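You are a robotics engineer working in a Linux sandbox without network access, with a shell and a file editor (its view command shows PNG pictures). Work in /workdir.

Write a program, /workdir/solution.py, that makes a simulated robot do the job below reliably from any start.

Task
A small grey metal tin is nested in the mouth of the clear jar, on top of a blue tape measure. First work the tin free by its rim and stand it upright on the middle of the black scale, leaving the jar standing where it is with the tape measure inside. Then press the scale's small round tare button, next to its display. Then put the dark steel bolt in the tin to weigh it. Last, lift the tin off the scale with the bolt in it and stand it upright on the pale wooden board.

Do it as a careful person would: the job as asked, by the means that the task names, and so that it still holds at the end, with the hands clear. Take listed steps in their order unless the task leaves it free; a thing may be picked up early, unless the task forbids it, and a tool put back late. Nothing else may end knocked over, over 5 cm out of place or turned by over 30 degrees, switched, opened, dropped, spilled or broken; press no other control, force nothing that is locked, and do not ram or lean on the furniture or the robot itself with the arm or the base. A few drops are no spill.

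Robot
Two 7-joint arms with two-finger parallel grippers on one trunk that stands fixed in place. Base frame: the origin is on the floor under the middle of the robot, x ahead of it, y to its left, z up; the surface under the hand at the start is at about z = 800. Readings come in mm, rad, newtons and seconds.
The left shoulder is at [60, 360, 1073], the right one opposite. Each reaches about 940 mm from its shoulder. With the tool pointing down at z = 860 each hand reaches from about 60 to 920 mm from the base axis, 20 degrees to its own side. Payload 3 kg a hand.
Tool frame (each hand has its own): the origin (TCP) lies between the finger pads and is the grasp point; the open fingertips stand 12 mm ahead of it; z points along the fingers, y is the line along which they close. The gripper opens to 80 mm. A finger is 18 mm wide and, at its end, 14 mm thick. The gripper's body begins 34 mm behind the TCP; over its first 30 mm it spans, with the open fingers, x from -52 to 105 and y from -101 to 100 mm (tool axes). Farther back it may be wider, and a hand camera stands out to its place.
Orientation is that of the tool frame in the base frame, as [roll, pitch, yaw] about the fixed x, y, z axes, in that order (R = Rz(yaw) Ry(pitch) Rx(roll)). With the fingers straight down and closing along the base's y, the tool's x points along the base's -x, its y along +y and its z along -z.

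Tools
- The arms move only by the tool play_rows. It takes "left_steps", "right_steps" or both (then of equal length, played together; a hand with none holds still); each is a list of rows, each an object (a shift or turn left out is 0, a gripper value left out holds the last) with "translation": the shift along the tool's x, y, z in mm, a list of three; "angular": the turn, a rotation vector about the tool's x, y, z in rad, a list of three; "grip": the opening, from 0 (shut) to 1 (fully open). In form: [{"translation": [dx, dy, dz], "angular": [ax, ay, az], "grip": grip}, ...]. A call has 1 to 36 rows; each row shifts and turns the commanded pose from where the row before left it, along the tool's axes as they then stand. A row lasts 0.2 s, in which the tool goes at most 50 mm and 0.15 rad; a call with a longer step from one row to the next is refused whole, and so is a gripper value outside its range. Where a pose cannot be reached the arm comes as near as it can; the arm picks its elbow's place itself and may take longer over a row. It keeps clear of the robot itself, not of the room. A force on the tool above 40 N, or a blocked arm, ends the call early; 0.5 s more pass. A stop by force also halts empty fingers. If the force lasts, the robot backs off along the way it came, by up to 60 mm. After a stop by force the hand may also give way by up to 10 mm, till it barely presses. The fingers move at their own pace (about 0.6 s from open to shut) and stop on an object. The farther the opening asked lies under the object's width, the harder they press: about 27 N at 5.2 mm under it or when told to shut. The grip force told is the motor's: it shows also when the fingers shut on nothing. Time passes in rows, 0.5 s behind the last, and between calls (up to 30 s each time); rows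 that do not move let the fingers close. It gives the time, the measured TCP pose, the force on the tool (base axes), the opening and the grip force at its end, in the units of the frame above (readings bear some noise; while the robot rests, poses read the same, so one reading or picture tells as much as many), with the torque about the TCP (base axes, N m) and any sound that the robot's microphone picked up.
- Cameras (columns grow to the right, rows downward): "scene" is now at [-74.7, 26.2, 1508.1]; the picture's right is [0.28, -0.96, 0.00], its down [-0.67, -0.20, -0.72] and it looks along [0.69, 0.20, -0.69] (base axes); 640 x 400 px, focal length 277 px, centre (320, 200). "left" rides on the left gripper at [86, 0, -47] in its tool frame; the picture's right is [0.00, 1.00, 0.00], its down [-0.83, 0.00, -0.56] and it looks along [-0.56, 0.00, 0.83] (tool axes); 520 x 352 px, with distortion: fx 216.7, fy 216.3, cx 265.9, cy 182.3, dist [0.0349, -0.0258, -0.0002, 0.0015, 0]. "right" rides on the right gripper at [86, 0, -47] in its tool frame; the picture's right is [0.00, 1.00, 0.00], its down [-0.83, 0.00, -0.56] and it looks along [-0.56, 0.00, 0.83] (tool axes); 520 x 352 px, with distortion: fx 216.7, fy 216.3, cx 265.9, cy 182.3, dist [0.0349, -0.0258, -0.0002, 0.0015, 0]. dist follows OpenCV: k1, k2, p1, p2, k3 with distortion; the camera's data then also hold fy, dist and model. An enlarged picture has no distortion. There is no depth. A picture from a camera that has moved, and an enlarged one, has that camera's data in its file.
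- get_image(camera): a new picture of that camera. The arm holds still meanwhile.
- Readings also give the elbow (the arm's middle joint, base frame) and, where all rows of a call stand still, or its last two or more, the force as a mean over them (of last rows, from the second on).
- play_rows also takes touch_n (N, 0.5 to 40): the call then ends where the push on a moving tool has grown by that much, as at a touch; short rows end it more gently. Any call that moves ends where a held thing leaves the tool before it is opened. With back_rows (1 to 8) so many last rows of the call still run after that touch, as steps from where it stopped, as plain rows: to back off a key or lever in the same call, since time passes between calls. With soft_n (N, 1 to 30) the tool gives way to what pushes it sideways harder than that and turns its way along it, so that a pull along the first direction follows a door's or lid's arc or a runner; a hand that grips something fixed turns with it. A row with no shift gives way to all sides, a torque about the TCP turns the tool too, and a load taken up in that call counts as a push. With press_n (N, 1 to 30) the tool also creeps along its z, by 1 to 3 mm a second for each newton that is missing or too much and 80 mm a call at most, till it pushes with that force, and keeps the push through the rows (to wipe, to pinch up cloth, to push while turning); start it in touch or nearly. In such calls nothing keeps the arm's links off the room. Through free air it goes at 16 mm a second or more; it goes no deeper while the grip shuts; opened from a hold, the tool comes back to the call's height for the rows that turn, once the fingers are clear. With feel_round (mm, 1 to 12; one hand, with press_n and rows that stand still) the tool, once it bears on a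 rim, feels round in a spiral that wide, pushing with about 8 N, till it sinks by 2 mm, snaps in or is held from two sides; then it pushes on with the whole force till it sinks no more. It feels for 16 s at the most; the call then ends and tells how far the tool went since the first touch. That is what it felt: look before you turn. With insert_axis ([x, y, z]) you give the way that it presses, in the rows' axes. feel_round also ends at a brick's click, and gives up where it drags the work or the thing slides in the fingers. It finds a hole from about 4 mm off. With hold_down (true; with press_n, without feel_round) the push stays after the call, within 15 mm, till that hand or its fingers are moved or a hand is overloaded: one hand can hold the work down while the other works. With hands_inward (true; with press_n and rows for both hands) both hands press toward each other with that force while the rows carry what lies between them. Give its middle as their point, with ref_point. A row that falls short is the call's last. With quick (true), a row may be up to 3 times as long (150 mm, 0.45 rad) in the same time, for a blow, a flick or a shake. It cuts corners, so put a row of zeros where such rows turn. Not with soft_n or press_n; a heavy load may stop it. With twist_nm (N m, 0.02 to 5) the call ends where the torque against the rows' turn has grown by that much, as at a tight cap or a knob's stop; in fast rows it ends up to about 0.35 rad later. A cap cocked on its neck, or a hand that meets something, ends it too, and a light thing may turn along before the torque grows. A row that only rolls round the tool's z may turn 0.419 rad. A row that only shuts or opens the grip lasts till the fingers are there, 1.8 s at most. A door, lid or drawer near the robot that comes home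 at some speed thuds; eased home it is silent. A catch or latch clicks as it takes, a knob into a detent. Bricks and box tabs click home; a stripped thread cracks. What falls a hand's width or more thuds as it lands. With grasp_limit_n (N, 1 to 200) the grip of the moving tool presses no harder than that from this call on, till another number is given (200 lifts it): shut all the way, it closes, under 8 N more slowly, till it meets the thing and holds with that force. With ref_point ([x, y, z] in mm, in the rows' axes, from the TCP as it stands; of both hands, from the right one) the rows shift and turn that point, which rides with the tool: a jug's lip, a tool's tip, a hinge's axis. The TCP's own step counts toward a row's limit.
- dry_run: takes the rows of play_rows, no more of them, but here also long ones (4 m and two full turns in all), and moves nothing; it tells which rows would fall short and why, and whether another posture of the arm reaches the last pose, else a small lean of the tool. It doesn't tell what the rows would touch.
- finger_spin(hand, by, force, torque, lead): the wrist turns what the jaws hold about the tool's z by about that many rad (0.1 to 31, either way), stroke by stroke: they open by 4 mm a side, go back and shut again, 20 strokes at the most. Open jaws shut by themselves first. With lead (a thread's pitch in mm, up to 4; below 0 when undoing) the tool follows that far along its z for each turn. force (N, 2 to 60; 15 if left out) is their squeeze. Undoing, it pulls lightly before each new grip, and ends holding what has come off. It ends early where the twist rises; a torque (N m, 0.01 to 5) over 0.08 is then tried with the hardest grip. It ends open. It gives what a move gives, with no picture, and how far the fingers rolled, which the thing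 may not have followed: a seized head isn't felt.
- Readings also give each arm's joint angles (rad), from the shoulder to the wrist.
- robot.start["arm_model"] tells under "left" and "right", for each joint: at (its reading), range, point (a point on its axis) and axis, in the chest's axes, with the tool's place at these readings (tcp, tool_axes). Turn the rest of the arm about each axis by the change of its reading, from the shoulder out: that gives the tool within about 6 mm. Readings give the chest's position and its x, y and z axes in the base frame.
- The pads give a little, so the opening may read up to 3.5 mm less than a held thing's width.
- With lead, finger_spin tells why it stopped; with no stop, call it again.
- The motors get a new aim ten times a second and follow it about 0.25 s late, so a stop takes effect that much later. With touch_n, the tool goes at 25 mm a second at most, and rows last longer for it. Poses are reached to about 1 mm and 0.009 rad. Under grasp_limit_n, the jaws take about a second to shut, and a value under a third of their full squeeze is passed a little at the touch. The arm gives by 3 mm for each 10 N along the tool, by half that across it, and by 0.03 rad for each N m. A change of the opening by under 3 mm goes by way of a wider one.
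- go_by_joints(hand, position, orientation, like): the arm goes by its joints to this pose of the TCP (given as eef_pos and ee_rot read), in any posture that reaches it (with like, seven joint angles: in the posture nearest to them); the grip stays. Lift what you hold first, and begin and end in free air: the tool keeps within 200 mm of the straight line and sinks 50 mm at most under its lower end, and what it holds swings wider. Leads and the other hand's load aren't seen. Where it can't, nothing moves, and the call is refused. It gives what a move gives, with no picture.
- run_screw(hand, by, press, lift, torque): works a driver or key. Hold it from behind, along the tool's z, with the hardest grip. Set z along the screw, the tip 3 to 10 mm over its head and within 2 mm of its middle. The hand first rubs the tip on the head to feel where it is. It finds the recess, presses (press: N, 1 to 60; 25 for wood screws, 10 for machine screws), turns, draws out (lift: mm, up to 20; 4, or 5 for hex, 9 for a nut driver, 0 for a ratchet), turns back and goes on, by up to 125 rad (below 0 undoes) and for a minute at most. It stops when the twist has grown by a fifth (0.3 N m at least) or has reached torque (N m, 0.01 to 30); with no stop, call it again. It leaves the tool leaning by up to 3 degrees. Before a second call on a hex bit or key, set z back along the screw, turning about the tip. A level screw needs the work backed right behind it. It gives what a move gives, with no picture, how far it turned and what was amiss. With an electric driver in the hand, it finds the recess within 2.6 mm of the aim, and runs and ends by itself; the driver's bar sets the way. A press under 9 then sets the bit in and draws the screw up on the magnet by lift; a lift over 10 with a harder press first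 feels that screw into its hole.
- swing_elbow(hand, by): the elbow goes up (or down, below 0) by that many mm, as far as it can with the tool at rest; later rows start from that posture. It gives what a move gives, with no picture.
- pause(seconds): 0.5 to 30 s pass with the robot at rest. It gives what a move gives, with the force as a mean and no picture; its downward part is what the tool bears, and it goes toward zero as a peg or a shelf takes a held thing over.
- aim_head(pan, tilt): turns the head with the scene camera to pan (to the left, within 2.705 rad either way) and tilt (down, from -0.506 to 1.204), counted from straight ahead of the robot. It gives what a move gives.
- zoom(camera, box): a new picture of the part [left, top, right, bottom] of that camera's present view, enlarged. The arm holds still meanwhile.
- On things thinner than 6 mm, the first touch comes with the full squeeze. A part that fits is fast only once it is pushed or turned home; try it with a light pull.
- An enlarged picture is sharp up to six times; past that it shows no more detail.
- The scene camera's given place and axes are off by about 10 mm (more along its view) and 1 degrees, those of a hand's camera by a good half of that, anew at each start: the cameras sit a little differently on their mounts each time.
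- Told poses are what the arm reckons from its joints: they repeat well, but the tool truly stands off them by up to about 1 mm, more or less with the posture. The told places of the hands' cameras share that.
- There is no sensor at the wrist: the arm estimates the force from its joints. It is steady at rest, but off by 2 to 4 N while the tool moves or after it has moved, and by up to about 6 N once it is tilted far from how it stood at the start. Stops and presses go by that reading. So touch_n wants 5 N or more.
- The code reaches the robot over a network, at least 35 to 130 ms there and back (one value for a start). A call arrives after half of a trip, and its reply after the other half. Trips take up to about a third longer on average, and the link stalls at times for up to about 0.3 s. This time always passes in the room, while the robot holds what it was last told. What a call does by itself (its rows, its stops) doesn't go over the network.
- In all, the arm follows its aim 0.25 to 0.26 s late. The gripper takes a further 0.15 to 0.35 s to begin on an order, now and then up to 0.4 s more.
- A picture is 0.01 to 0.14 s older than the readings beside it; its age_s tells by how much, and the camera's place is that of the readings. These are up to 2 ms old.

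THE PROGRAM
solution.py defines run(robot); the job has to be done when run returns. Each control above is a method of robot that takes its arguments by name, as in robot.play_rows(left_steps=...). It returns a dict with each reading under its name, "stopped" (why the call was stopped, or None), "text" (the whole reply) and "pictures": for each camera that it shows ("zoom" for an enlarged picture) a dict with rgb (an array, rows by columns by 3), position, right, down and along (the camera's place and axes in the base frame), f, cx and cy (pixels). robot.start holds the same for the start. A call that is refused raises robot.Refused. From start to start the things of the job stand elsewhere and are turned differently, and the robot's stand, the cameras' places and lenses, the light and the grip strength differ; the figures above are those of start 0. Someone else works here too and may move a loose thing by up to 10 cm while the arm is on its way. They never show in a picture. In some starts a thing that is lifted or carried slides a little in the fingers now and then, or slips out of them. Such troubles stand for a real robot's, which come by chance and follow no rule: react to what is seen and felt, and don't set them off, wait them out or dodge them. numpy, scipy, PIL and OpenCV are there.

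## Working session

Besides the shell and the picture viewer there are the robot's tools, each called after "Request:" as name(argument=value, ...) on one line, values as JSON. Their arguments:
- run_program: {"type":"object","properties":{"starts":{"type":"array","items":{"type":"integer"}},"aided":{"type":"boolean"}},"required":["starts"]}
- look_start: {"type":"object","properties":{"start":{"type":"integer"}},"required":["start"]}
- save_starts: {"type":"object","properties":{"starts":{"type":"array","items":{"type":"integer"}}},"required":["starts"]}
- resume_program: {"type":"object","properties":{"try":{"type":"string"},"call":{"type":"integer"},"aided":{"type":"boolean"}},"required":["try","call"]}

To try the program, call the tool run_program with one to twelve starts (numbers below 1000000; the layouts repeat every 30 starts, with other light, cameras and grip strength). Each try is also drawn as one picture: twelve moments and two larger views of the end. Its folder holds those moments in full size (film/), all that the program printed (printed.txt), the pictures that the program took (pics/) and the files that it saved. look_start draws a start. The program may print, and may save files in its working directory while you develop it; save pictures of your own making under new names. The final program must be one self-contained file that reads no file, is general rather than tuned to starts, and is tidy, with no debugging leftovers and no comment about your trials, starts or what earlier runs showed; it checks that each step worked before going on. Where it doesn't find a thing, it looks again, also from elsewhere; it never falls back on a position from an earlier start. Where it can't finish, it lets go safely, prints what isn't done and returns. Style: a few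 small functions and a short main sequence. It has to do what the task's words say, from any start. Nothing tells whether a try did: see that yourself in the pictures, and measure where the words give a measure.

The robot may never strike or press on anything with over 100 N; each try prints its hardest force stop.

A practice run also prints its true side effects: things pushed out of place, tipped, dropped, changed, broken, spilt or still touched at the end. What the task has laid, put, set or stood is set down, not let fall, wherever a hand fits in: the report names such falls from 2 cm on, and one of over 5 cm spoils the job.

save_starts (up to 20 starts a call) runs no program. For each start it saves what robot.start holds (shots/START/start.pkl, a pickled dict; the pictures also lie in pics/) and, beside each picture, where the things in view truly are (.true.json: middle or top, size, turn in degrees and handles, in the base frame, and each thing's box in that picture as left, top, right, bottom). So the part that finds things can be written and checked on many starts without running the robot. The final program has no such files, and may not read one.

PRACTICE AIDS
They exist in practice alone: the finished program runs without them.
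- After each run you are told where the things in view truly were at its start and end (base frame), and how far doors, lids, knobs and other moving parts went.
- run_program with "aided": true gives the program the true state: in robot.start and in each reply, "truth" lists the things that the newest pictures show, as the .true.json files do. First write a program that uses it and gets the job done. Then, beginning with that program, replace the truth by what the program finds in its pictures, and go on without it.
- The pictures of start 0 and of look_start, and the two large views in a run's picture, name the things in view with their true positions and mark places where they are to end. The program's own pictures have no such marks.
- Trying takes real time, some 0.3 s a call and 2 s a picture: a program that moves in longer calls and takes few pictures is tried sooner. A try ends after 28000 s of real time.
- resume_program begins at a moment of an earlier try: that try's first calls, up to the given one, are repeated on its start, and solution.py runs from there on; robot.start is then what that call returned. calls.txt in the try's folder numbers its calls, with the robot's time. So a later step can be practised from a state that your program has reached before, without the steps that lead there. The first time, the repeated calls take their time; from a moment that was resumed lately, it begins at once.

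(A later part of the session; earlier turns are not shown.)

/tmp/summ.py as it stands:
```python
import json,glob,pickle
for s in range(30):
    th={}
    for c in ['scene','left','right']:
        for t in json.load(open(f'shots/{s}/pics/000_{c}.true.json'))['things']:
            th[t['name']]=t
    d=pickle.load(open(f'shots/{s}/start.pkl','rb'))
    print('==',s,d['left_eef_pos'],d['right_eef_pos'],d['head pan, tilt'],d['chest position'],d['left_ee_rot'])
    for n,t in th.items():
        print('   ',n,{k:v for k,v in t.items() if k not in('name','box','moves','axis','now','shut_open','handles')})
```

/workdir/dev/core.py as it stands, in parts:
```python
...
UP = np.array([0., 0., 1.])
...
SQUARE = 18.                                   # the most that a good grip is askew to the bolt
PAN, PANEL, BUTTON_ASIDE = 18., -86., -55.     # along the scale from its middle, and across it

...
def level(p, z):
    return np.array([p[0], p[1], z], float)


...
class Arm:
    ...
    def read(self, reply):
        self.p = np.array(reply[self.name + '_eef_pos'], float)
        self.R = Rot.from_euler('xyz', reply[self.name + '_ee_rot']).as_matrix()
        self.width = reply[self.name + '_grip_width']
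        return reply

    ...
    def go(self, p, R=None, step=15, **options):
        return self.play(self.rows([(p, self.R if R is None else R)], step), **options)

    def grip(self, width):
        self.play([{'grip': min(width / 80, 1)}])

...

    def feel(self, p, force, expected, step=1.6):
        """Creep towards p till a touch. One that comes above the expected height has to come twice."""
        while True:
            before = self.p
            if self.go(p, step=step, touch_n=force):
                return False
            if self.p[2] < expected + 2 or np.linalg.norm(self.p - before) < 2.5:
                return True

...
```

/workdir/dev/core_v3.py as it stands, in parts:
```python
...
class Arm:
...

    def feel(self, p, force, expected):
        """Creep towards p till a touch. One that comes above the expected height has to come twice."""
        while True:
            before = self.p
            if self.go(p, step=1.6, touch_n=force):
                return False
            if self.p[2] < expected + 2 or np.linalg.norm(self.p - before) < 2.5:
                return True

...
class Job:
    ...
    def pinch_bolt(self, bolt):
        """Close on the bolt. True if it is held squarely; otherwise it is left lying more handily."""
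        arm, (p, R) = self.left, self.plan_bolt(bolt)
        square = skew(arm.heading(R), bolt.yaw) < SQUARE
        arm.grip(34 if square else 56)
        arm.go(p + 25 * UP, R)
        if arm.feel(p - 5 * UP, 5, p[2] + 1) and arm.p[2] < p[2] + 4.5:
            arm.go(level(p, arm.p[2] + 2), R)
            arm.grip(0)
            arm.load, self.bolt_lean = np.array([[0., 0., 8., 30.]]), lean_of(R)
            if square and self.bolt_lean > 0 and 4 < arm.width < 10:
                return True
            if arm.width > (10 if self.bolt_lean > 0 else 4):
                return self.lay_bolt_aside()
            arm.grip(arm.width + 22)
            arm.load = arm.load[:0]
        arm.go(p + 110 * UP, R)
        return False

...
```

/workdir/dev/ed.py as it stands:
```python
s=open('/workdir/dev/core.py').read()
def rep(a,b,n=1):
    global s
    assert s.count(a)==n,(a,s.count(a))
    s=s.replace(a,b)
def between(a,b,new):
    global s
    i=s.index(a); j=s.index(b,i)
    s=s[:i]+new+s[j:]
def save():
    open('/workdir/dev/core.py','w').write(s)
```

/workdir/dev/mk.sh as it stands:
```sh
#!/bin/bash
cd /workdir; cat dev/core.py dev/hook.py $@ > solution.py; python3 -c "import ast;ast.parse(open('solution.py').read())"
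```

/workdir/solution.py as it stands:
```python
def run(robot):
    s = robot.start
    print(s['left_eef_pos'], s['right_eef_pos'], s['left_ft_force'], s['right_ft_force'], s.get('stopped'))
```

Request:
resume_program(try="030_start580716", call=30)

```text
start 580716: the program ran to its end; ended at 51 s after 0 calls; force stops 1, the hardest at 40 N; side effects: none; picture: runs/031_start580716/film.png
truly, at the start (base frame, mm): small tin middle [809.0, -76.0, 906.0], turned -90.0 degrees; kitchen scale pan top [668.0, 210.0, 818.0], turned -90.0 degrees; kitchen scale tare button middle [564.0, 155.0, 819.0], slid to -0.0 (shut 0.0, open 2.0); bolt middle [849.0, 73.0, 806.0], turned 34.0 degrees; cage base board middle [623.0, -177.0, 807.0], turned 59.0 degrees; bottle cap middle [889.0, -281.0, 995.0], turned -70.0 degrees; brush jar middle [810.0, -80.0, 860.0], turned -90.0 degrees; water bottle middle [889.0, -281.0, 899.0], turned -70.0 degrees; kitchen scale middle [650.0, 210.0, 809.0], turned -90.0 degrees; tape measure middle [810.0, -80.0, 837.0], turned -90.0 degrees
truly, at the end (base frame, mm): small tin middle [809.0, -76.0, 906.0], turned -90.0 degrees; kitchen scale pan top [668.0, 210.0, 818.0], turned -90.0 degrees; kitchen scale tare button middle [564.0, 155.0, 819.0], slid to -0.0 (shut 0.0, open 2.0); bolt middle [849.0, 73.0, 806.0], turned 34.0 degrees; cage base board middle [623.0, -177.0, 807.0], turned 59.0 degrees; bent wire middle [971.0, 45.0, 805.0], turned -83.0 degrees; tape measure middle [810.0, -80.0, 837.0], turned -90.0 degrees; brush jar middle [810.0, -80.0, 860.0], turned -90.0 degrees; long mesh panel middle [1007.0, 38.0, 802.0], turned -84.0 degrees; long mesh panel middle [1014.0, 32.0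, 804.0], turned -81.0 degrees; long-nose pliers middle [1014.0, 184.0, 807.0], turned 2.0 degrees; long-nose pliers handle middle [993.0, 207.0, 807.0], turned to 0.0 degrees (shut 0.0, open 30.0); wire frame middle [1092.0, 112.0, 801.0], turned -102.0 degrees; kitchen scale middle [650.0, 210.0, 809.0], turned -90.0 degrees; oblong end panel middle [1079.0, 55.0, 811.0], turned -82.0 degrees; oblong end panel middle [1080.0, 50.0, 815.0], turned -80.0 degrees
truly, parts that move: kitchen scale tare button slides from 0 (shut) to 2 (open) mm: -0 at the start, -0 to -0 on the way, -0 at the end; long-nose pliers handle turns from 0 (shut) to 30 (open) degrees: 0 at the start, 0 to 0 on the way, 0 at the end
[844.0, 79.4, 815.2] [480.4, -419.1, 1120.8] [-1.4, 0.8, 1.1] [-0.4, 0.2, 0.9] stopped in row 28 (left hand): the force on the tool passed its limit at 40 N (the readings are from after the stop); the commanded pose is now the measured one
```

```bash
cd /workdir && cp dev/core.py solution.py && python3 - <<'EOF'
import glob,re,numpy as np,collections
rows=[]
for f in sorted(glob.glob('runs/0[12]*_start*/log.txt')):
    run=f.split('/')[1]
    if int(run[:3])<13: continue
    L=open(f).read().split('\n')
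    for i,l in enumerate(L):
        m=re.search(r'= feel left \[([^\]]*)\] 5 ([\d.]+).* -> (\w+)',l)
        if not m: continue
        pz=float(m.group(2))-1
        g=lambda s:(float(re.search(r'\[([^\]]*)\] R',s).group(1).split()[2]), float(re.search(r'lean (\d+)',s).group(1)), float(re.search(r' w ([\d.]+)',s).group(1)))
        try:
            z,lean,w=g(L[i-1]); z2,_,_=g(L[i+1]); _,_,w2=g(L[i+2])
        except Exception: continue
        rows.append((run,round(lean/5)*5,pz,z-pz,z2-pz,w2,m.group(3)))
print(len(rows), len({int(r[0].split('start')[1])%30 for r in rows}),'layouts')
by=collections.defaultdict(list)
for r in rows: by[(r[1],round(r[2]))].append(r)
for k,v in sorted(by.items()):
    t=np.array([r[3] for r in v]); g=np.array([r[4] for r in v]); w=np.array([r[5] for r in v])
    print(k,len(v),'touch-p',np.percentile(t,[0,5,50,95,100]).round(1),'grip-p',np.percentile(g,[0,5,50,95,100]).round(1),'w',np.percentile(w,[0,5,50,95,100]).round(1))
EOF
sed -n '/def plan_bolt/,/def lay_bolt_aside/p' dev/core.py
```

```text
170 29 layouts
(20, 813) 2 touch-p [1.3 1.3 1.4 1.5 1.5] grip-p [3.4 3.4 3.6 3.7 3.7] w [6.1 6.1 6.2 6.3 6.3]
(25, 814) 64 touch-p [0.6 0.6 1.4 2.1 3.8] grip-p [2.  2.7 3.4 4.2 5.9] w [6.1 6.2 6.5 6.7 6.8]
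(35, 814) 104 touch-p [0.7 0.9 1.6 2.7 3.1] grip-p [2.5 3.  3.6 4.5 5.5] w [0.  6.3 6.6 6.8 6.9]
    def plan_bolt(self, bolt):
        """A pose that pinches the bolt just short of its middle, as squarely as reach and room allow."""
        arm, ground, options = self.left, self.ground(bolt.p), []
        bearing = arm.bearing(bolt.p)
        for lean, cost, widest in ((35, 0, 65), (25, 3, 65), (-18, 70, 270), (-8, 70, 270)):
            for heading in bolt.yaw + np.arange(-540, 360, 4):
                if -25 < heading - bearing < widest:
                    R, short = tool(heading, lean), 7 if skew(heading, bolt.yaw) < SQUARE and lean > 0 else 0
                    p = level(bolt.p, ground) - short * flat(heading) - R @ (TIP * [np.sign(lean), 1, 1])
                    options.append((cost + skew(heading, bolt.yaw), p, R))
        return arm.choose('the bolt', options, 40, self.blocks(ground + 1))

    def pinch_bolt(self, bolt):
        """Close on the bolt. True if it is held squarely; otherwise it is left lying more handily."""
        arm, (p, R) = self.left, self.plan_bolt(bolt)
        square = skew(arm.heading(R), bolt.yaw) < SQUARE
        arm.grip(34 if square else 56)
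        arm.go(p + 22 * UP, R)
        if arm.feel(p - 5 * UP, 5, p[2] + 1, step=0.8) and arm.p[2] < p[2] + 4.5:
            arm.go(level(p, arm.p[2] + 2), R)
            arm.grip(0)
            arm.load, self.bolt_lean = np.array([[0., 0., 8., 30.]]), lean_of(R)
            if square and self.bolt_lean > 0 and 4 < arm.width < 10:
                return True
            if arm.width > (10 if self.bolt_lean > 0 else 4):
                return self.lay_bolt_aside()
            arm.grip(arm.width + 22)
            arm.load = arm.load[:0]
        arm.go(p + 110 * UP, R)
        return False

    def lay_bolt_aside(self):
```

```bash
cd /workdir/dev && cp core.py core_v4.py && python3 - <<'EOF'
from ed import *
rep("""    def feel(self, p, force, expected, step=1.6):
""", """    def feel(self, p, force, expected):
""")
rep("self.go(p, step=step, touch_n=force)", "self.go(p, step=1.6, touch_n=force)")
rep("""        arm.go(p + 22 * UP, R)
        if arm.feel(p - 5 * UP, 5, p[2] + 1, step=0.8) and arm.p[2] < p[2] + 4.5:
            arm.go(level(p, arm.p[2] + 2), R)
            arm.grip(0)
""", """        arm.go(p + 25 * UP, R)
        if arm.feel(p + HOVER * UP, 5, p[2] + 1):
            arm.go(arm.p + 2 * UP)
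        if arm.p[2] < p[2] + HOVER + 3:
            arm.grip(0)
""")
rep("""PAN, PANEL, BUTTON_ASIDE =""", """HOVER = 3.5                                    # the fingertips stop this far over what the bolt lies on
PAN, PANEL, BUTTON_ASIDE =""")
save()
EOF
diff core_v4.py core.py; cd .. && printf '\nHOVER = 5.2\n' > dev/high.py && dev/mk.sh dev/high.py && python3 -c "
import random,glob
random.seed(123)
s=[random.randrange(200,33000)*30+k for k in [2,15,28,19,29,24]]
print(s)
s=[random.randrange(200,33000)*30+k for k in range(30)]
random.shuffle(s)
print(s[:10]);print(s[10:20]);print(s[20:])
print([x for x in s if glob.glob(f'/workdir/runs/*_start{x}')])
"
```

```text
22a23
> HOVER = 3.5                                    # the fingertips stop this far over what the bolt lies on
446c447
<     def feel(self, p, force, expected, step=1.6):
---
>     def feel(self, p, force, expected):
450c451
<             if self.go(p, step=step, touch_n=force):
---
>             if self.go(p, step=1.6, touch_n=force):
637,639c638,641
<         arm.go(p + 22 * UP, R)
<         if arm.feel(p - 5 * UP, 5, p[2] + 1, step=0.8) and arm.p[2] < p[2] + 4.5:
<             arm.go(level(p, arm.p[2] + 2), R)
---
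>         arm.go(p + 25 * UP, R)
>         if arm.feel(p + HOVER * UP, 5, p[2] + 1):
>             arm.go(arm.p + 2 * UP)
>         if arm.p[2] < p[2] + HOVER + 3:
[108932, 532275, 177418, 806659, 530069, 217764]
[676023, 319895, 928679, 527668, 188391, 108034, 659102, 178243, 668977, 9281]
[285532, 662258, 626207, 254213, 748394, 863742, 81000, 579715, 887448, 943677]
[92300, 206629, 271536, 143385, 18976, 328000, 488019, 47754, 751381, 852686]
[]
```

Request:
run_program(starts=[108932,532275,177418,806659,530069,217764])

```text
start 108932: the program ran to its end; ended at 197 s after 101 calls; force stops 0; side effects: none; picture: runs/032_start108932/film.png
truly, at the start (base frame, mm): small tin middle [759.0, -76.0, 906.0], turned -90.0 degrees; kitchen scale pan top [618.0, 210.0, 818.0], turned -90.0 degrees; kitchen scale tare button middle [514.0, 155.0, 819.0], slid to -0.0 (shut 0.0, open 2.0); bolt middle [823.0, 165.0, 806.0], turned 87.0 degrees; cage base board middle [581.0, -190.0, 807.0], turned -75.0 degrees; bottle cap middle [839.0, -281.0, 995.0], turned -70.0 degrees; kitchen scale middle [600.0, 210.0, 809.0], turned -90.0 degrees
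truly, at the end (base frame, mm): small tin middle [585.0, -192.0, 850.0], turned -98.0 degrees; kitchen scale pan top [618.0, 210.0, 818.0], turned -90.0 degrees; kitchen scale tare button middle [514.0, 155.0, 819.0], slid to -0.0 (shut 0.0, open 2.0); bolt middle [585.0, -197.0, 825.0], turned 112.0 degrees; cage base board middle [581.0, -190.0, 807.0], turned -75.0 degrees; kitchen scale middle [600.0, 210.0, 809.0], turned -90.0 degrees; bottle cap middle [839.0, -281.0, 995.0], turned -70.0 degrees
truly, parts that move: kitchen scale tare button slides from 0 (shut) to 2 (open) mm: -0 at the start, -0 to 1.5 on the way, -0 at the end; long-nose pliers handle turns from 0 (shut) to 30 (open) degrees: 0 at the start, 0 to 0 on the way, 0 at the end; row of wire ends turns from 0 (shut) to 100 (open) degrees: -0 at the start, -0 to -0 on the way, -0 at the end; row of wire ends turns from 0 (shut) to 100 (open) degrees: -0 at the start, -0 to -0 on the way, -0 at the end; row of wire tips turns from 0 (shut) to 120 (open) degrees: -0 at the start, -0 to -0 on the way, -0 at the end; row of wire tips turns from 0 (shut) to 120 (open) degrees: -0 at the start, -0 to -0 on the way, -0 at the end; row of wire ends turns from 0 (shut) to 100 (open) degrees: 0 at the start, 0 to 0 on the way, 0 at the end; row of wire tips turns from 0 (shut) to 120 (open) degrees: -0 at the start, -0 to -0 on the way, -0 at the end
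Done.
time 196.9 calls 101 views 31

start 532275: the program ran to its end; ended at 190 s after 101 calls; force stops 0; side effects: none; picture: runs/032_start532275/film.png
truly, at the start (base frame, mm): small tin middle [760.0, -126.0, 906.0], turned -90.0 degrees; kitchen scale pan top [618.0, 160.0, 818.0], turned -90.0 degrees; kitchen scale tare button middle [514.0, 105.0, 819.0], slid to -0.0 (shut 0.0, open 2.0); bolt middle [720.0, 36.0, 806.0], turned -86.0 degrees; cage base board middle [573.0, -183.0, 807.0], turned -104.0 degrees; bottle cap middle [839.0, -331.0, 995.0], turned -70.0 degrees; kitchen scale middle [600.0, 160.0, 809.0], turned -90.0 degrees
truly, at the end (base frame, mm): small tin middle [574.0, -186.0, 850.0], turned -91.0 degrees; kitchen scale pan top [618.0, 160.0, 818.0], turned -90.0 degrees; kitchen scale tare button middle [514.0, 105.0, 819.0], slid to -0.0 (shut 0.0, open 2.0); bolt middle [566.0, -185.0, 825.0], turned -60.0 degrees; cage base board middle [573.0, -183.0, 807.0], turned -104.0 degrees; bottle cap middle [839.0, -331.0, 995.0], turned -70.0 degrees; kitchen scale middle [600.0, 160.0, 809.0], turned -90.0 degrees; water bottle middle [839.0, -331.0, 899.0], turned -70.0 degrees
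truly, parts that move: kitchen scale tare button slides from 0 (shut) to 2 (open) mm: -0 at the start, -0 to 1.5 on the way, -0 at the end; row of wire tips turns from 0 (shut) to 120 (open) degrees: -0 at the start, -0 to -0 on the way, -0 at the end; row of wire ends turns from 0 (shut) to 100 (open) degrees: -0 at the start, -0 to -0 on the way, -0 at the end; row of wire tips turns from 0 (shut) to 120 (open) degrees: -0 at the start, -0 to -0 on the way, -0 at the end; row of wire ends turns from 0 (shut) to 100 (open) degrees: 0 at the start, 0 to 0 on the way, 0 at the end; row of wire tips turns from 0 (shut) to 120 (open) degrees: -0 at the start, -0 to -0 on the way, -0 at the end; row of wire tips turns from 0 (shut) to 120 (open) degrees: -0 at the start, -0 to -0 on the way, -0 at the end; row of wire ends turns from 0 (shut) to 100 (open) degrees: -0 at the start, -0 to -0 on the way, -0 at the end
Done.
time 190.4 calls 101 views 31

start 177418: the program ran to its end; ended at 192 s after 101 calls; force stops 0; side effects: none; picture: runs/032_start177418/film.png
truly, at the start (base frame, mm): small tin middle [759.0, -126.0, 906.0], turned -90.0 degrees; kitchen scale pan top [618.0, 160.0, 818.0], turned -90.0 degrees; kitchen scale tare button middle [514.0, 105.0, 819.0], slid to -0.0 (shut 0.0, open 2.0); bolt middle [785.0, 156.0, 806.0], turned 137.0 degrees; cage base board middle [550.0, -91.0, 807.0], turned -79.0 degrees; bottle cap middle [839.0, -331.0, 995.0], turned -70.0 degrees; kitchen scale middle [600.0, 160.0, 809.0], turned -90.0 degrees; brush jar middle [760.0, -130.0, 860.0], turned -90.0 degrees
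truly, at the end (base frame, mm): small tin middle [550.0, -90.0, 850.0], turned -87.0 degrees; kitchen scale pan top [618.0, 160.0, 818.0], turned -90.0 degrees; kitchen scale tare button middle [514.0, 105.0, 819.0], slid to -0.0 (shut 0.0, open 2.0); bolt middle [545.0, -94.0, 825.0], turned 127.0 degrees; cage base board middle [550.0, -91.0, 807.0], turned -79.0 degrees; bottle cap middle [839.0, -331.0, 995.0], turned -70.0 degrees; kitchen scale middle [600.0, 160.0, 809.0], turned -90.0 degrees; water bottle middle [839.0, -331.0, 899.0], turned -70.0 degrees
truly, parts that move: kitchen scale tare button slides from 0 (shut) to 2 (open) mm: -0 at the start, -0 to 1.6 on the way, -0 at the end; row of wire tips turns from 0 (shut) to 120 (open) degrees: -0 at the start, -0 to -0 on the way, -0 at the end; row of wire ends turns from 0 (shut) to 100 (open) degrees: -0 at the start, -0 to -0 on the way, -0 at the end; row of wire tips turns from 0 (shut) to 120 (open) degrees: -0 at the start, -0 to -0 on the way, -0 at the end; row of wire tips turns from 0 (shut) to 120 (open) degrees: -0 at the start, -0 to -0 on the way, -0 at the end; row of wire ends turns from 0 (shut) to 100 (open) degrees: 0 at the start, 0 to 0 on the way, 0 at the end; row of wire tips turns from 0 (shut) to 120 (open) degrees: -0 at the start, -0 to -0 on the way, -0 at the end; row of wire tips turns from 0 (shut) to 120 (open) degrees: -0 at the start, -0 to -0 on the way, -0 at the end
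Done.
time 192.1 calls 101 views 31

start 806659: the program ran to its end; ended at 193 s after 101 calls; force stops 0; side effects: none; picture: runs/032_start806659/film.png
truly, at the start (base frame, mm): small tin middle [859.0, -126.0, 906.0], turned -90.0 degrees; kitchen scale pan top [718.0, 160.0, 818.0], turned -90.0 degrees; kitchen scale tare button middle [614.0, 105.0, 819.0], slid to -0.0 (shut 0.0, open 2.0); bolt middle [856.0, 76.0, 806.0], turned -85.0 degrees; cage base board middle [711.0, -290.0, 807.0], turned 83.0 degrees; bottle cap middle [939.0, -331.0, 995.0], turned -70.0 degrees; brush jar middle [860.0, -130.0, 860.0], turned -90.0 degrees
truly, at the end (base frame, mm): small tin middle [715.0, -293.0, 850.0], turned -107.0 degrees; kitchen scale pan top [718.0, 160.0, 818.0], turned -90.0 degrees; kitchen scale tare button middle [614.0, 105.0, 819.0], slid to -0.0 (shut 0.0, open 2.0); bolt middle [713.0, -299.0, 825.0], turned -57.0 degrees; cage base board middle [711.0, -290.0, 807.0], turned 83.0 degrees
truly, parts that move: kitchen scale tare button slides from 0 (shut) to 2 (open) mm: -0 at the start, -0 to 1.5 on the way, -0 at the end; long-nose pliers handle turns from 0 (shut) to 30 (open) degrees: 0 at the start, 0 to 0 on the way, 0 at the end
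Done.
time 192.6 calls 101 views 31

start 530069: the program ran to its end; ended at 205 s after 112 calls; force stops 0; side effects: none; picture: runs/032_start530069/film.png
truly, at the start (base frame, mm): small tin middle [809.0, -126.0, 906.0], turned -90.0 degrees; kitchen scale pan top [668.0, 160.0, 818.0], turned -90.0 degrees; kitchen scale tare button middle [564.0, 105.0, 819.0], slid to -0.0 (shut 0.0, open 2.0); bolt middle [796.0, 90.0, 806.0], turned -138.0 degrees; cage base board middle [626.0, -158.0, 807.0], turned -82.0 degrees; kitchen scale middle [650.0, 160.0, 809.0], turned -90.0 degrees
truly, at the end (base frame, mm): small tin middle [630.0, -161.0, 850.0], turned -94.0 degrees; kitchen scale pan top [668.0, 160.0, 818.0], turned -90.0 degrees; kitchen scale tare button middle [564.0, 105.0, 819.0], slid to -0.0 (shut 0.0, open 2.0); bolt middle [622.0, -162.0, 825.0], turned -48.0 degrees; cage base board middle [626.0, -158.0, 807.0], turned -82.0 degrees; bottle cap middle [889.0, -331.0, 995.0], turned -70.0 degrees; kitchen scale middle [650.0, 160.0, 809.0], turned -90.0 degrees
truly, parts that move: kitchen scale tare button slides from 0 (shut) to 2 (open) mm: -0 at the start, -0 to 1.4 on the way, -0 at the end; row of wire tips turns from 0 (shut) to 120 (open) degrees: -0 at the start, -0 to -0 on the way, -0 at the end; long-nose pliers handle turns from 0 (shut) to 30 (open) degrees: 0 at the start, 0 to 0 on the way, 0 at the end; row of wire tips turns from 0 (shut) to 120 (open) degrees: -0 at the start, -0 to -0 on the way, -0 at the end; row of wire tips turns from 0 (shut) to 120 (open) degrees: -0 at the start, -0 to -0 on the way, -0 at the end; row of wire tips turns from 0 (shut) to 120 (open) degrees: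 -0 at the start, -0 to -0 on the way, -0 at the end
Done.
time 204.8 calls 112 views 32

start 217764: the program ran to its end; ended at 204 s after 111 calls; force stops 0; side effects: none; picture: runs/032_start217764/film.png
truly, at the start (base frame, mm): small tin middle [760.0, -76.0, 906.0], turned -90.0 degrees; kitchen scale pan top [618.0, 210.0, 818.0], turned -90.0 degrees; kitchen scale tare button middle [514.0, 155.0, 819.0], slid to -0.0 (shut 0.0, open 2.0); bolt middle [863.0, 179.0, 806.0], turned 5.0 degrees; cage base board middle [548.0, -39.0, 807.0], turned -86.0 degrees; bottle cap middle [839.0, -281.0, 995.0], turned -70.0 degrees; brush jar middle [760.0, -80.0, 860.0], turned -90.0 degrees; tape measure middle [760.0, -80.0, 837.0], turned -90.0 degrees; water bottle middle [839.0, -281.0, 899.0], turned -70.0 degrees; kitchen scale middle [600.0, 210.0, 809.0], turned -90.0 degrees
truly, at the end (base frame, mm): small tin middle [551.0, -41.0, 850.0], turned -83.0 degrees; kitchen scale pan top [618.0, 210.0, 818.0], turned -90.0 degrees; kitchen scale tare button middle [514.0, 155.0, 819.0], slid to -0.0 (shut 0.0, open 2.0); bolt middle [547.0, -48.0, 825.0], turned -48.0 degrees; cage base board middle [548.0, -39.0, 807.0], turned -87.0 degrees; kitchen scale middle [600.0, 210.0, 809.0], turned -90.0 degrees; bottle cap middle [839.0, -281.0, 995.0], turned -70.0 degrees
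truly, parts that move: kitchen scale tare button slides from 0 (shut) to 2 (open) mm: -0 at the start, -0 to 1.4 on the way, -0 at the end; long-nose pliers handle turns from 0 (shut) to 30 (open) degrees: 0 at the start, 0 to 0 on the way, 0 at the end; row of wire ends turns from 0 (shut) to 100 (open) degrees: -0 at the start, -0 to -0 on the way, -0 at the end; row of wire ends turns from 0 (shut) to 100 (open) degrees: -0 at the start, -0 to -0 on the way, -0 at the end; row of wire tips turns from 0 (shut) to 120 (open) degrees: -0 at the start, -0 to -0 on the way, -0 at the end; row of wire tips turns from 0 (shut) to 120 (open) degrees: -0 at the start, -0 to -0 on the way, -0 at the end; row of wire ends turns from 0 (shut) to 100 (open) degrees: 0 at the start, 0 to 0 on the way, 0 at the end; row of wire tips turns from 0 (shut) to 120 (open) degrees: -0 at the start, -0 to -0 on the way, -0 at the end
Done.
time 204.3 calls 111 views 32
```

```bash
cd /workdir && R=$(ls runs | tail -1 | cut -c1-3); python3 dev/summ.py $R; for f in runs/${R}_*/log.txt; do echo $f; grep -A2 '= feel left.* 5 ' $f | grep -v '^--' | cut -c1-130 | grep ' \. l\|feel'; grep -A3 '> lower_bolt' $f | grep ' \. l' | cut -c1-110; done
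```

```text
032_start108932 pb tin dz+0 w4.9/4.6/4.6 z:T tin dz+1 w4.9/4.9/4.9 | Done. time 196.9 calls 101 views 31
032_start177418 pb tin dz+1 w4.6/4.6/4.6 z:T tin dz+1 w4.8/4.7/4.7 | Done. time 192.1 calls 101 views 31
032_start217764 pb pb tin dz+1 w4.8/4.8/4.8 z:T tin dz+1 w4.8/4.8/4.8 | Done. time 204.3 calls 111 views 32
032_start530069 pb pb tin dz+2 w4.6/4.6/4.6 z:T tin dz+1 w4.8/4.8/4.8 | Done. time 204.8 calls 112 views 32
032_start532275 pb tin dz+1 w4.6/4.5/4.5 z:T tin dz+0 w4.5/4.5/4.5 | Done. time 190.4 calls 101 views 31
032_start806659 pb tin dz+1 w4.6/4.6/4.6 z:T tin dz+2 w4.8/4.6/4.6 | Done. time 192.6 calls 101 views 31
runs/032_start108932/log.txt
  30   49.6       = feel left [815.  164.9 818.9] 5 814.7 -> False [0.0s]
  31   50.9       . l 1  [814.6 164.9 818.3] R(h -2, lean 35) w 6.5 F [ 0. -0.  0.] 
  67  125.1       . l 18  [624.  207.5 978.2] R(h 55, lean 10) w 6.5 F [-1.  1.  2.] 
runs/032_start177418/log.txt
  30   49.1       = feel left [780.6 150.6 818.8] 5 814.6 -> False [0.0s]
  31   50.3       . l 1  [780.9 150.7 819. ] R(h 48, lean 25) w 6.5 F [ 0.  1. -2.] 
  67  121.3       . l 17  [621.9 162.3 978.3] R(h 51, lean 10) w 6.5 F [-1.  1. -4.] 
runs/032_start217764/log.txt
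  30   49.3       = feel left [862.3 177.4 818.9] 5 814.7 -> False [0.0s]
  31   50.9       . l 1  [863.1 176.7 824.3] R(h 52, lean 35) w 0.0 F [-2. -1.  8.] 
  32   52.5       . l 1  [863.2 176.6 823.7] R(h 52, lean 35) w 21.9 F [-1.  0. -0.] 
  40   62.9       = feel left [857.9 171.4 818.9] 5 814.7 -> False [0.0s]
  41   64.2       . l 1  [857.4 170.8 818.3] R(h 52, lean 35) w 6.6 F [-1. -0.  1.] 
  77  134.5       . l 17  [624.4 207.5 978.6] R(h 55, lean 10) w 6.0 F [-2.  2. -1.] 
runs/032_start530069/log.txt
  30   49.1       = feel left [796.5  90.5 818.8] 5 814.6 -> False [0.0s]
  31   50.5       . l 1  [796.9  90.7 819.5] R(h -28, lean 25) w 6.2 F [ 2. -1.  2.] 
  32   51.6       . l 1  [796.7  90.8 818.4] R(h -28, lean 25) w 28.3 F [ 1. -1.  3.] 
  40   62.4       = feel left [790.9  93.7 818.8] 5 814.6 -> False [0.0s]
  41   63.8       . l 1  [790.8  93.  819.7] R(h -18, lean 25) w 6.0 F [ 3. -2.  3.] 
  78  134.2       . l 18  [670.3 155.7 978.5] R(h 52, lean 10) w 6.0 F [4. 0. 1.] 
runs/032_start532275/log.txt
  30   47.9       = feel left [710.2  34.1 818.9] 5 814.7 -> False [0.0s]
  31   49.3       . l 1  [710.2  33.9 820.2] R(h 16, lean 35) w 6.0 F [0. 0. 2.] 
  67  120.3       . l 18  [618.8 157.1 977.6] R(h 50, lean 10) w 6.2 F [ 1. -1.  0.] 
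runs/032_start806659/log.txt
  30   48.3       = feel left [849.1  75.4 818.8] 5 814.6 -> False [0.0s]
  31   49.5       . l 1  [848.8  75.7 818.2] R(h 4, lean 25) w 6.8 F [-1.  0.  0.] 
  67  120.4       . l 17  [722.8 157.4 978.7] R(h 53, lean 10) w 6.8 F [-1.  2. -0.] 
```

```bash
cd /workdir && cp dev/core.py dev/core_hover.py && cp dev/core_v4.py dev/core.py && cp dev/core.py solution.py && md5sum solution.py runs/030_start580716/solution.py
```

```text
e965a61129169672c1eec582092906c0  solution.py
e965a61129169672c1eec582092906c0  runs/030_start580716/solution.py
```

Request:
run_program(starts=[676023,319895,928679,527668,188391,108034,659102,178243,668977,9281])

```text
start 676023: the program ran to its end; ended at 213 s after 114 calls; force stops 0; side effects: none; picture: runs/033_start676023/film.png
truly, at the start (base frame, mm): small tin middle [809.0, -126.0, 906.0], turned -90.0 degrees; kitchen scale pan top [668.0, 160.0, 818.0], turned -90.0 degrees; kitchen scale tare button middle [564.0, 105.0, 819.0], slid to -0.0 (shut 0.0, open 2.0); bolt middle [844.0, 73.0, 806.0], turned -152.0 degrees; cage base board middle [662.0, -90.0, 807.0], turned 97.0 degrees; bottle cap middle [889.0, -331.0, 995.0], turned -70.0 degrees; kitchen scale middle [650.0, 160.0, 809.0], turned -90.0 degrees; brush jar middle [810.0, -130.0, 860.0], turned -90.0 degrees; tape measure middle [810.0, -130.0, 837.0], turned -90.0 degrees
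truly, at the end (base frame, mm): small tin middle [664.0, -88.0, 850.0], turned -89.0 degrees; kitchen scale pan top [668.0, 160.0, 818.0], turned -90.0 degrees; kitchen scale tare button middle [564.0, 105.0, 819.0], slid to -0.0 (shut 0.0, open 2.0); bolt middle [666.0, -88.0, 825.0], turned -61.0 degrees; cage base board middle [662.0, -90.0, 807.0], turned 97.0 degrees; bottle cap middle [889.0, -331.0, 995.0], turned -70.0 degrees; kitchen scale middle [650.0, 160.0, 809.0], turned -90.0 degrees
truly, parts that move: kitchen scale tare button slides from 0 (shut) to 2 (open) mm: -0 at the start, -0 to 1.6 on the way, -0 at the end; row of wire ends turns from 0 (shut) to 100 (open) degrees: -0 at the start, -0 to -0 on the way, -0 at the end; row of wire tips turns from 0 (shut) to 120 (open) degrees: -0 at the start, -0 to -0 on the way, -0 at the end; long-nose pliers handle turns from 0 (shut) to 30 (open) degrees: 0 at the start, 0 to 0 on the way, 0 at the end; row of wire tips turns from 0 (shut) to 120 (open) degrees: -0 at the start, -0 to -0 on the way, -0 at the end; row of wire tips turns from 0 (shut) to 120 (open) degrees: -0 at the start, -0 to -0 on the way, -0 at the end
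Done.

start 319895: the program ran to its end; ended at 194 s after 102 calls; force stops 0; side effects: none; picture: runs/033_start319895/film.png
truly, at the start (base frame, mm): small tin middle [809.0, -126.0, 906.0], turned -90.0 degrees; kitchen scale pan top [668.0, 160.0, 818.0], turned -90.0 degrees; kitchen scale tare button middle [564.0, 105.0, 819.0], slid to -0.0 (shut 0.0, open 2.0); bolt middle [890.0, 100.0, 806.0], turned -92.0 degrees; cage base board middle [624.0, -284.0, 807.0], turned 179.0 degrees; kitchen scale middle [650.0, 160.0, 809.0], turned -90.0 degrees; bottle cap middle [889.0, -331.0, 995.0], turned -70.0 degrees; water bottle middle [889.0, -331.0, 899.0], turned -70.0 degrees
truly, at the end (base frame, mm): small tin middle [626.0, -284.0, 850.0], turned -108.0 degrees; kitchen scale pan top [668.0, 160.0, 818.0], turned -90.0 degrees; kitchen scale tare button middle [564.0, 105.0, 819.0], slid to -0.0 (shut 0.0, open 2.0); bolt middle [620.0, -286.0, 825.0], turned -68.0 degrees; cage base board middle [624.0, -284.0, 807.0], turned 179.0 degrees; bottle cap middle [889.0, -331.0, 995.0], turned -70.0 degrees; kitchen scale middle [650.0, 160.0, 809.0], turned -90.0 degrees
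truly, parts that move: kitchen scale tare button slides from 0 (shut) to 2 (open) mm: -0 at the start, -0 to 1.4 on the way, -0 at the end; long-nose pliers handle turns from 0 (shut) to 30 (open) degrees: 0 at the start, 0 to 0 on the way, 0 at the end; row of wire ends turns from 0 (shut) to 100 (open) degrees: 0 at the start, 0 to 0 on the way, 0 at the end; row of wire tips turns from 0 (shut) to 120 (open) degrees: -0 at the start, -0 to -0 on the way, -0 at the end; row of wire tips turns from 0 (shut) to 120 (open) degrees: -0 at the start, -0 to -0 on the way, -0 at the end
Done.

start 928679: the program ran to its end; ended at 217 s after 113 calls; force stops 0; side effects: none; picture: runs/033_start928679/film.png
truly, at the start (base frame, mm): small tin middle [809.0, -126.0, 906.0], turned -90.0 degrees; kitchen scale pan top [668.0, 160.0, 818.0], turned -90.0 degrees; kitchen scale tare button middle [564.0, 105.0, 819.0], slid to -0.0 (shut 0.0, open 2.0); bolt middle [796.0, 90.0, 806.0], turned -138.0 degrees; cage base board middle [626.0, -158.0, 807.0], turned -82.0 degrees; bottle cap middle [889.0, -331.0, 995.0], turned -70.0 degrees; kitchen scale middle [650.0, 160.0, 809.0], turned -90.0 degrees
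truly, at the end (base frame, mm): small tin middle [628.0, -161.0, 850.0], turned -95.0 degrees; kitchen scale pan top [668.0, 160.0, 818.0], turned -90.0 degrees; kitchen scale tare button middle [564.0, 105.0, 819.0], slid to -0.0 (shut 0.0, open 2.0); bolt middle [623.0, -166.0, 825.0], turned -66.0 degrees; cage base board middle [626.0, -158.0, 807.0], turned -82.0 degrees; bottle cap middle [889.0, -331.0, 995.0], turned -70.0 degrees; kitchen scale middle [650.0, 160.0, 809.0], turned -90.0 degrees
truly, parts that move: kitchen scale tare button slides from 0 (shut) to 2 (open) mm: -0 at the start, -0 to 1.5 on the way, -0 at the end; row of wire ends turns from 0 (shut) to 100 (open) degrees: -0 at the start, -0 to -0 on the way, -0 at the end; row of wire tips turns from 0 (shut) to 120 (open) degrees: -0 at the start, -0 to -0 on the way, -0 at the end; long-nose pliers handle turns from 0 (shut) to 30 (open) degrees: 0 at the start, 0 to 0 on the way, 0 at the end; row of wire ends turns from 0 (shut) to 100 (open) degrees: -0 at the start, -0 to -0 on the way, -0 at the end; row of wire tips turns from 0 (shut) to 120 (open) degrees: -0 at the start, -0 to -0 on the way, -0 at the end; row of wire ends turns from 0 (shut) to 100 (open) degrees: 0 at the start, 0 to 0 on the way, 0 at the end; row of wire tips turns from 0 (shut) to 120 (open) degrees: -0 at the start, -0 to -0 on the way, -0 at the end
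Done.

start 527668: the program ran to its end; ended at 199 s after 103 calls; force stops 0; side effects: none; picture: runs/033_start527668/film.png
truly, at the start (base frame, mm): small tin middle [760.0, -126.0, 906.0], turned -90.0 degrees; kitchen scale pan top [618.0, 160.0, 818.0], turned -90.0 degrees; kitchen scale tare button middle [514.0, 105.0, 819.0], slid to -0.0 (shut 0.0, open 2.0); bolt middle [785.0, 156.0, 806.0], turned 137.0 degrees; cage base board middle [550.0, -91.0, 807.0], turned -79.0 degrees; bottle cap middle [839.0, -331.0, 995.0], turned -70.0 degrees; kitchen scale middle [600.0, 160.0, 809.0], turned -90.0 degrees
truly, at the end (base frame, mm): small tin middle [555.0, -93.0, 850.0], turned -87.0 degrees; kitchen scale pan top [618.0, 160.0, 818.0], turned -90.0 degrees; kitchen scale tare button middle [514.0, 105.0, 819.0], slid to -0.0 (shut 0.0, open 2.0); bolt middle [555.0, -100.0, 825.0], turned 125.0 degrees; cage base board middle [550.0, -91.0, 807.0], turned -79.0 degrees; bottle cap middle [839.0, -331.0, 995.0], turned -70.0 degrees; kitchen scale middle [600.0, 160.0, 809.0], turned -90.0 degrees; water bottle middle [839.0, -331.0, 899.0], turned -70.0 degrees
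truly, parts that move: kitchen scale tare button slides from 0 (shut) to 2 (open) mm: -0 at the start, -0 to 1.6 on the way, -0 at the end; row of wire tips turns from 0 (shut) to 120 (open) degrees: -0 at the start, -0 to -0 on the way, -0 at the end; row of wire ends turns from 0 (shut) to 100 (open) degrees: -0 at the start, -0 to -0 on the way, -0 at the end; row of wire ends turns from 0 (shut) to 100 (open) degrees: -0 at the start, -0 to -0 on the way, -0 at the end; row of wire tips turns from 0 (shut) to 120 (open) degrees: -0 at the start, -0 to -0 on the way, -0 at the end; row of wire ends turns from 0 (shut) to 100 (open) degrees: 0 at the start, 0 to 0 on the way, 0 at the end; row of wire tips turns from 0 (shut) to 120 (open) degrees: -0 at the start, -0 to -0 on the way, -0 at the end; row of wire tips turns from 0 (shut) to 120 (open) degrees: -0 at the start, -0 to -0 on the way, -0 at the end
Done.

start 188391: the program ran to its end; ended at 213 s after 113 calls; force stops 0; side effects: none; picture: runs/033_start188391/film.png
truly, at the start (base frame, mm): small tin middle [809.0, -76.0, 906.0], turned -90.0 degrees; kitchen scale pan top [668.0, 210.0, 818.0], turned -90.0 degrees; kitchen scale tare button middle [564.0, 155.0, 819.0], slid to -0.0 (shut 0.0, open 2.0); bolt middle [809.0, 246.0, 806.0], turned 35.0 degrees; cage base board middle [616.0, -110.0, 807.0], turned -58.0 degrees; bottle cap middle [889.0, -281.0, 995.0], turned -70.0 degrees; kitchen scale middle [650.0, 210.0, 809.0], turned -90.0 degrees
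truly, at the end (base frame, mm): small tin middle [621.0, -112.0, 850.0], turned -94.0 degrees; kitchen scale pan top [668.0, 210.0, 818.0], turned -90.0 degrees; kitchen scale tare button middle [564.0, 155.0, 819.0], slid to -0.0 (shut 0.0, open 2.0); bolt middle [617.0, -117.0, 825.0], turned 123.0 degrees; cage base board middle [616.0, -110.0, 807.0], turned -58.0 degrees; kitchen scale middle [650.0, 210.0, 809.0], turned -90.0 degrees; bottle cap middle [889.0, -281.0, 995.0], turned -70.0 degrees
truly, parts that move: kitchen scale tare button slides from 0 (shut) to 2 (open) mm: -0 at the start, -0 to 1.7 on the way, -0 at the end; long-nose pliers handle turns from 0 (shut) to 30 (open) degrees: 0 at the start, 0 to 0 on the way, 0 at the end
Done.

start 108034: the program ran to its end; ended at 215 s after 114 calls; force stops 0; side effects: none; picture: runs/033_start108034/film.png
truly, at the start (base frame, mm): small tin middle [809.0, -126.0, 906.0], turned -90.0 degrees; kitchen scale pan top [668.0, 160.0, 818.0], turned -90.0 degrees; kitchen scale tare button middle [564.0, 105.0, 819.0], slid to -0.0 (shut 0.0, open 2.0); bolt middle [808.0, 192.0, 806.0], turned -25.0 degrees; cage base board middle [585.0, -132.0, 807.0], turned -93.0 degrees; kitchen scale middle [650.0, 160.0, 809.0], turned -90.0 degrees
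truly, at the end (base frame, mm): small tin middle [587.0, -134.0, 850.0], turned -94.0 degrees; kitchen scale pan top [668.0, 160.0, 818.0], turned -90.0 degrees; kitchen scale tare button middle [564.0, 105.0, 819.0], slid to -0.0 (shut 0.0, open 2.0); bolt middle [582.0, -138.0, 825.0], turned -60.0 degrees; cage base board middle [585.0, -132.0, 807.0], turned -93.0 degrees; bottle cap middle [889.0, -331.0, 995.0], turned -70.0 degrees; kitchen scale middle [650.0, 160.0, 809.0], turned -90.0 degrees
truly, parts that move: kitchen scale tare button slides from 0 (shut) to 2 (open) mm: -0 at the start, -0 to 1.5 on the way, -0 at the end; long-nose pliers handle turns from 0 (shut) to 30 (open) degrees: 0 at the start, 0 to 0 on the way, 0 at the end; row of wire tips turns from 0 (shut) to 120 (open) degrees: -0 at the start, -0 to -0 on the way, -0 at the end; row of wire tips turns from 0 (shut) to 120 (open) degrees: -0 at the start, -0 to -0 on the way, -0 at the end
Done.

start 659102: the program ran to its end; ended at 198 s after 102 calls; force stops 0; side effects: none; picture: runs/033_start659102/film.png
truly, at the start (base frame, mm): small tin middle [759.0, -76.0, 906.0], turned -90.0 degrees; kitchen scale pan top [618.0, 210.0, 818.0], turned -90.0 degrees; kitchen scale tare button middle [514.0, 155.0, 819.0], slid to -0.0 (shut 0.0, open 2.0); bolt middle [823.0, 165.0, 806.0], turned 87.0 degrees; cage base board middle [581.0, -190.0, 807.0], turned -75.0 degrees; bottle cap middle [839.0, -281.0, 995.0], turned -70.0 degrees; water bottle middle [839.0, -281.0, 899.0], turned -70.0 degrees; brush jar middle [760.0, -80.0, 860.0], turned -90.0 degrees; tape measure middle [760.0, -80.0, 837.0], turned -90.0 degrees; wire frame middle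 [867.0, -280.0, 812.0], turned -92.0 degrees; wire frame middle [873.0, -272.0, 814.0], turned -84.0 degrees; wire frame middle [863.0, -281.0, 808.0], turned -92.0 degrees; wire frame middle [871.0, -278.0, 810.0], turned -84.0 degrees; wire frame middle [868.0, -282.0, 805.0], turned -91.0 degrees; wire frame middle [863.0, -277.0, 801.0], turned -91.0 degrees; wire frame middle [875.0, -278.0, 807.0], turned -84.0 degrees
truly, at the end (base frame, mm): small tin middle [584.0, -194.0, 850.0], turned -94.0 degrees; kitchen scale pan top [618.0, 210.0, 818.0], turned -90.0 degrees; kitchen scale tare button middle [514.0, 155.0, 819.0], slid to -0.0 (shut 0.0, open 2.0); bolt middle [580.0, -198.0, 825.0], turned 113.0 degrees; cage base board middle [581.0, -190.0, 807.0], turned -75.0 degrees; kitchen scale middle [600.0, 210.0, 809.0], turned -90.0 degrees; bottle cap middle [839.0, -281.0, 995.0], turned -70.0 degrees
truly, parts that move: kitchen scale tare button slides from 0 (shut) to 2 (open) mm: -0 at the start, -0 to 1.4 on the way, -0 at the end; long-nose pliers handle turns from 0 (shut) to 30 (open) degrees: 0 at the start, 0 to 0 on the way, 0 at the end; row of wire ends turns from 0 (shut) to 100 (open) degrees: -0 at the start, -0 to -0 on the way, -0 at the end; row of wire ends turns from 0 (shut) to 100 (open) degrees: -0 at the start, -0 to -0 on the way, -0 at the end; row of wire tips turns from 0 (shut) to 120 (open) degrees: -0 at the start, -0 to -0 on the way, -0 at the end; row of wire tips turns from 0 (shut) to 120 (open) degrees: -0 at the start, -0 to -0 on the way, -0 at the end; row of wire ends turns from 0 (shut) to 100 (open) degrees: -0 at the start, -0 to -0 on the way, -0 at the end; row of wire tips turns from 0 (shut)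 to 120 (open) degrees: -0 at the start, -0 to -0 on the way, -0 at the end
Done.

start 178243: the program ran to its end; ended at 212 s after 114 calls; force stops 0; side effects: none; picture: runs/033_start178243/film.png
truly, at the start (base frame, mm): small tin middle [809.0, -126.0, 906.0], turned -90.0 degrees; kitchen scale pan top [668.0, 160.0, 818.0], turned -90.0 degrees; kitchen scale tare button middle [564.0, 105.0, 819.0], slid to -0.0 (shut 0.0, open 2.0); bolt middle [899.0, 153.0, 806.0], turned -156.0 degrees; cage base board middle [596.0, -233.0, 807.0], turned -78.0 degrees; bottle cap middle [889.0, -331.0, 995.0], turned -70.0 degrees; kitchen scale middle [650.0, 160.0, 809.0], turned -90.0 degrees; brush jar middle [810.0, -130.0, 860.0], turned -90.0 degrees
truly, at the end (base frame, mm): small tin middle [599.0, -238.0, 850.0], turned -98.0 degrees; kitchen scale pan top [668.0, 160.0, 818.0], turned -90.0 degrees; kitchen scale tare button middle [564.0, 105.0, 819.0], slid to -0.0 (shut 0.0, open 2.0); bolt middle [600.0, -221.0, 825.0], turned -93.0 degrees; cage base board middle [596.0, -233.0, 807.0], turned -78.0 degrees; bottle cap middle [889.0, -331.0, 995.0], turned -70.0 degrees; kitchen scale middle [650.0, 160.0, 809.0], turned -90.0 degrees
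truly, parts that move: kitchen scale tare button slides from 0 (shut) to 2 (open) mm: -0 at the start, -0 to 1.5 on the way, -0 at the end; long-nose pliers handle turns from 0 (shut) to 30 (open) degrees: 0 at the start, 0 to 0 on the way, 0 at the end
Done.

start 668977: the program ran to its end; ended at 201 s after 104 calls; force stops 0; side effects: none; picture: runs/033_start668977/film.png
truly, at the start (base frame, mm): small tin middle [859.0, -126.0, 906.0], turned -90.0 degrees; kitchen scale pan top [718.0, 160.0, 818.0], turned -90.0 degrees; kitchen scale tare button middle [614.0, 105.0, 819.0], slid to -0.0 (shut 0.0, open 2.0); bolt middle [903.0, 173.0, 806.0], turned 134.0 degrees; cage base board middle [664.0, -264.0, 807.0], turned -105.0 degrees; kitchen scale middle [700.0, 160.0, 809.0], turned -90.0 degrees
truly, at the end (base frame, mm): small tin middle [668.0, -267.0, 850.0], turned -98.0 degrees; kitchen scale pan top [718.0, 160.0, 818.0], turned -90.0 degrees; kitchen scale tare button middle [614.0, 105.0, 819.0], slid to -0.0 (shut 0.0, open 2.0); bolt middle [661.0, -266.0, 825.0], turned 116.0 degrees; cage base board middle [664.0, -264.0, 807.0], turned -105.0 degrees
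truly, parts that move: kitchen scale tare button slides from 0 (shut) to 2 (open) mm: -0 at the start, -0 to 1.5 on the way, -0 at the end; long-nose pliers handle turns from 0 (shut) to 30 (open) degrees: 0 at the start, 0 to 0 on the way, 0 at the end
Done.

start 9281: the program ran to its end; ended at 219 s after 113 calls; force stops 0; side effects: none; picture: runs/033_start9281/film.png
truly, at the start (base frame, mm): small tin middle [759.0, -176.0, 906.0], turned -90.0 degrees; kitchen scale pan top [618.0, 110.0, 818.0], turned -90.0 degrees; kitchen scale tare button middle [514.0, 55.0, 819.0], slid to -0.0 (shut 0.0, open 2.0); bolt middle [772.0, 1.0, 806.0], turned 152.0 degrees; cage base board middle [612.0, -168.0, 807.0], turned 83.0 degrees; bottle cap middle [839.0, -381.0, 995.0], turned -70.0 degrees; brush jar middle [760.0, -180.0, 860.0], turned -90.0 degrees
truly, at the end (base frame, mm): small tin middle [613.0, -172.0, 850.0], turned -85.0 degrees; kitchen scale pan top [618.0, 110.0, 818.0], turned -90.0 degrees; kitchen scale tare button middle [514.0, 55.0, 819.0], slid to -0.0 (shut 0.0, open 2.0); bolt middle [608.0, -174.0, 825.0], turned 120.0 degrees; cage base board middle [612.0, -168.0, 807.0], turned 83.0 degrees; bottle cap middle [839.0, -381.0, 995.0], turned -70.0 degrees; water bottle middle [839.0, -381.0, 899.0], turned -70.0 degrees
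truly, parts that move: kitchen scale tare button slides from 0 (shut) to 2 (open) mm: -0 at the start, -0 to 1.6 on the way, -0 at the end; row of wire ends turns from 0 (shut) to 100 (open) degrees: -0 at the start, -0 to -0 on the way, -0 at the end; row of wire tips turns from 0 (shut) to 120 (open) degrees: -0 at the start, -0 to -0 on the way, -0 at the end; row of wire ends turns from 0 (shut) to 100 (open) degrees: -0 at the start, -0 to -0 on the way, -0 at the end; row of wire tips turns from 0 (shut) to 120 (open) degrees: -0 at the start, -0 to -0 on the way, -0 at the end; row of wire ends turns from 0 (shut) to 100 (open) degrees: -0 at the start, -0 to -0 on the way, -0 at the end; row of wire tips turns from 0 (shut) to 120 (open) degrees: -0 at the start, -0 to -0 on the way, -0 at the end; row of wire ends turns from 0 (shut) to 100 (open) degrees: -0 at the start, -0 to -0 on the way, -0 at the end
Done.
```

```bash
cd /workdir && python3 - <<'EOF'
import glob
from PIL import Image, ImageDraw
runs=sorted(glob.glob('runs/033_start*'))
w,h=195,132
m=Image.new('RGB',(8*w,5*h))
for r,d in enumerate(runs):
    P=sorted(glob.glob(d+'/pics/*_zoom.png'))
    for c,k in enumerate((-12,-9,-7,-1)):
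        im=Image.open(P[k]).resize((w,h),Image.LANCZOS)
        if c==0: ImageDraw.Draw(im).text((2,2),d.split('start')[1],fill='yellow')
        m.paste(im,((r//5*4+c)*w,(r%5)*h))
m.save('viz/m.png')
EOF
md5sum solution.py runs/033_start9281/solution.py; cat runs/029_*/printed.txt runs/030_*/printed.txt runs/033_*/printed.txt | sort | uniq -c
```

```text
e965a61129169672c1eec582092906c0  solution.py
e965a61129169672c1eec582092906c0  runs/033_start9281/solution.py
     34 Done.
```

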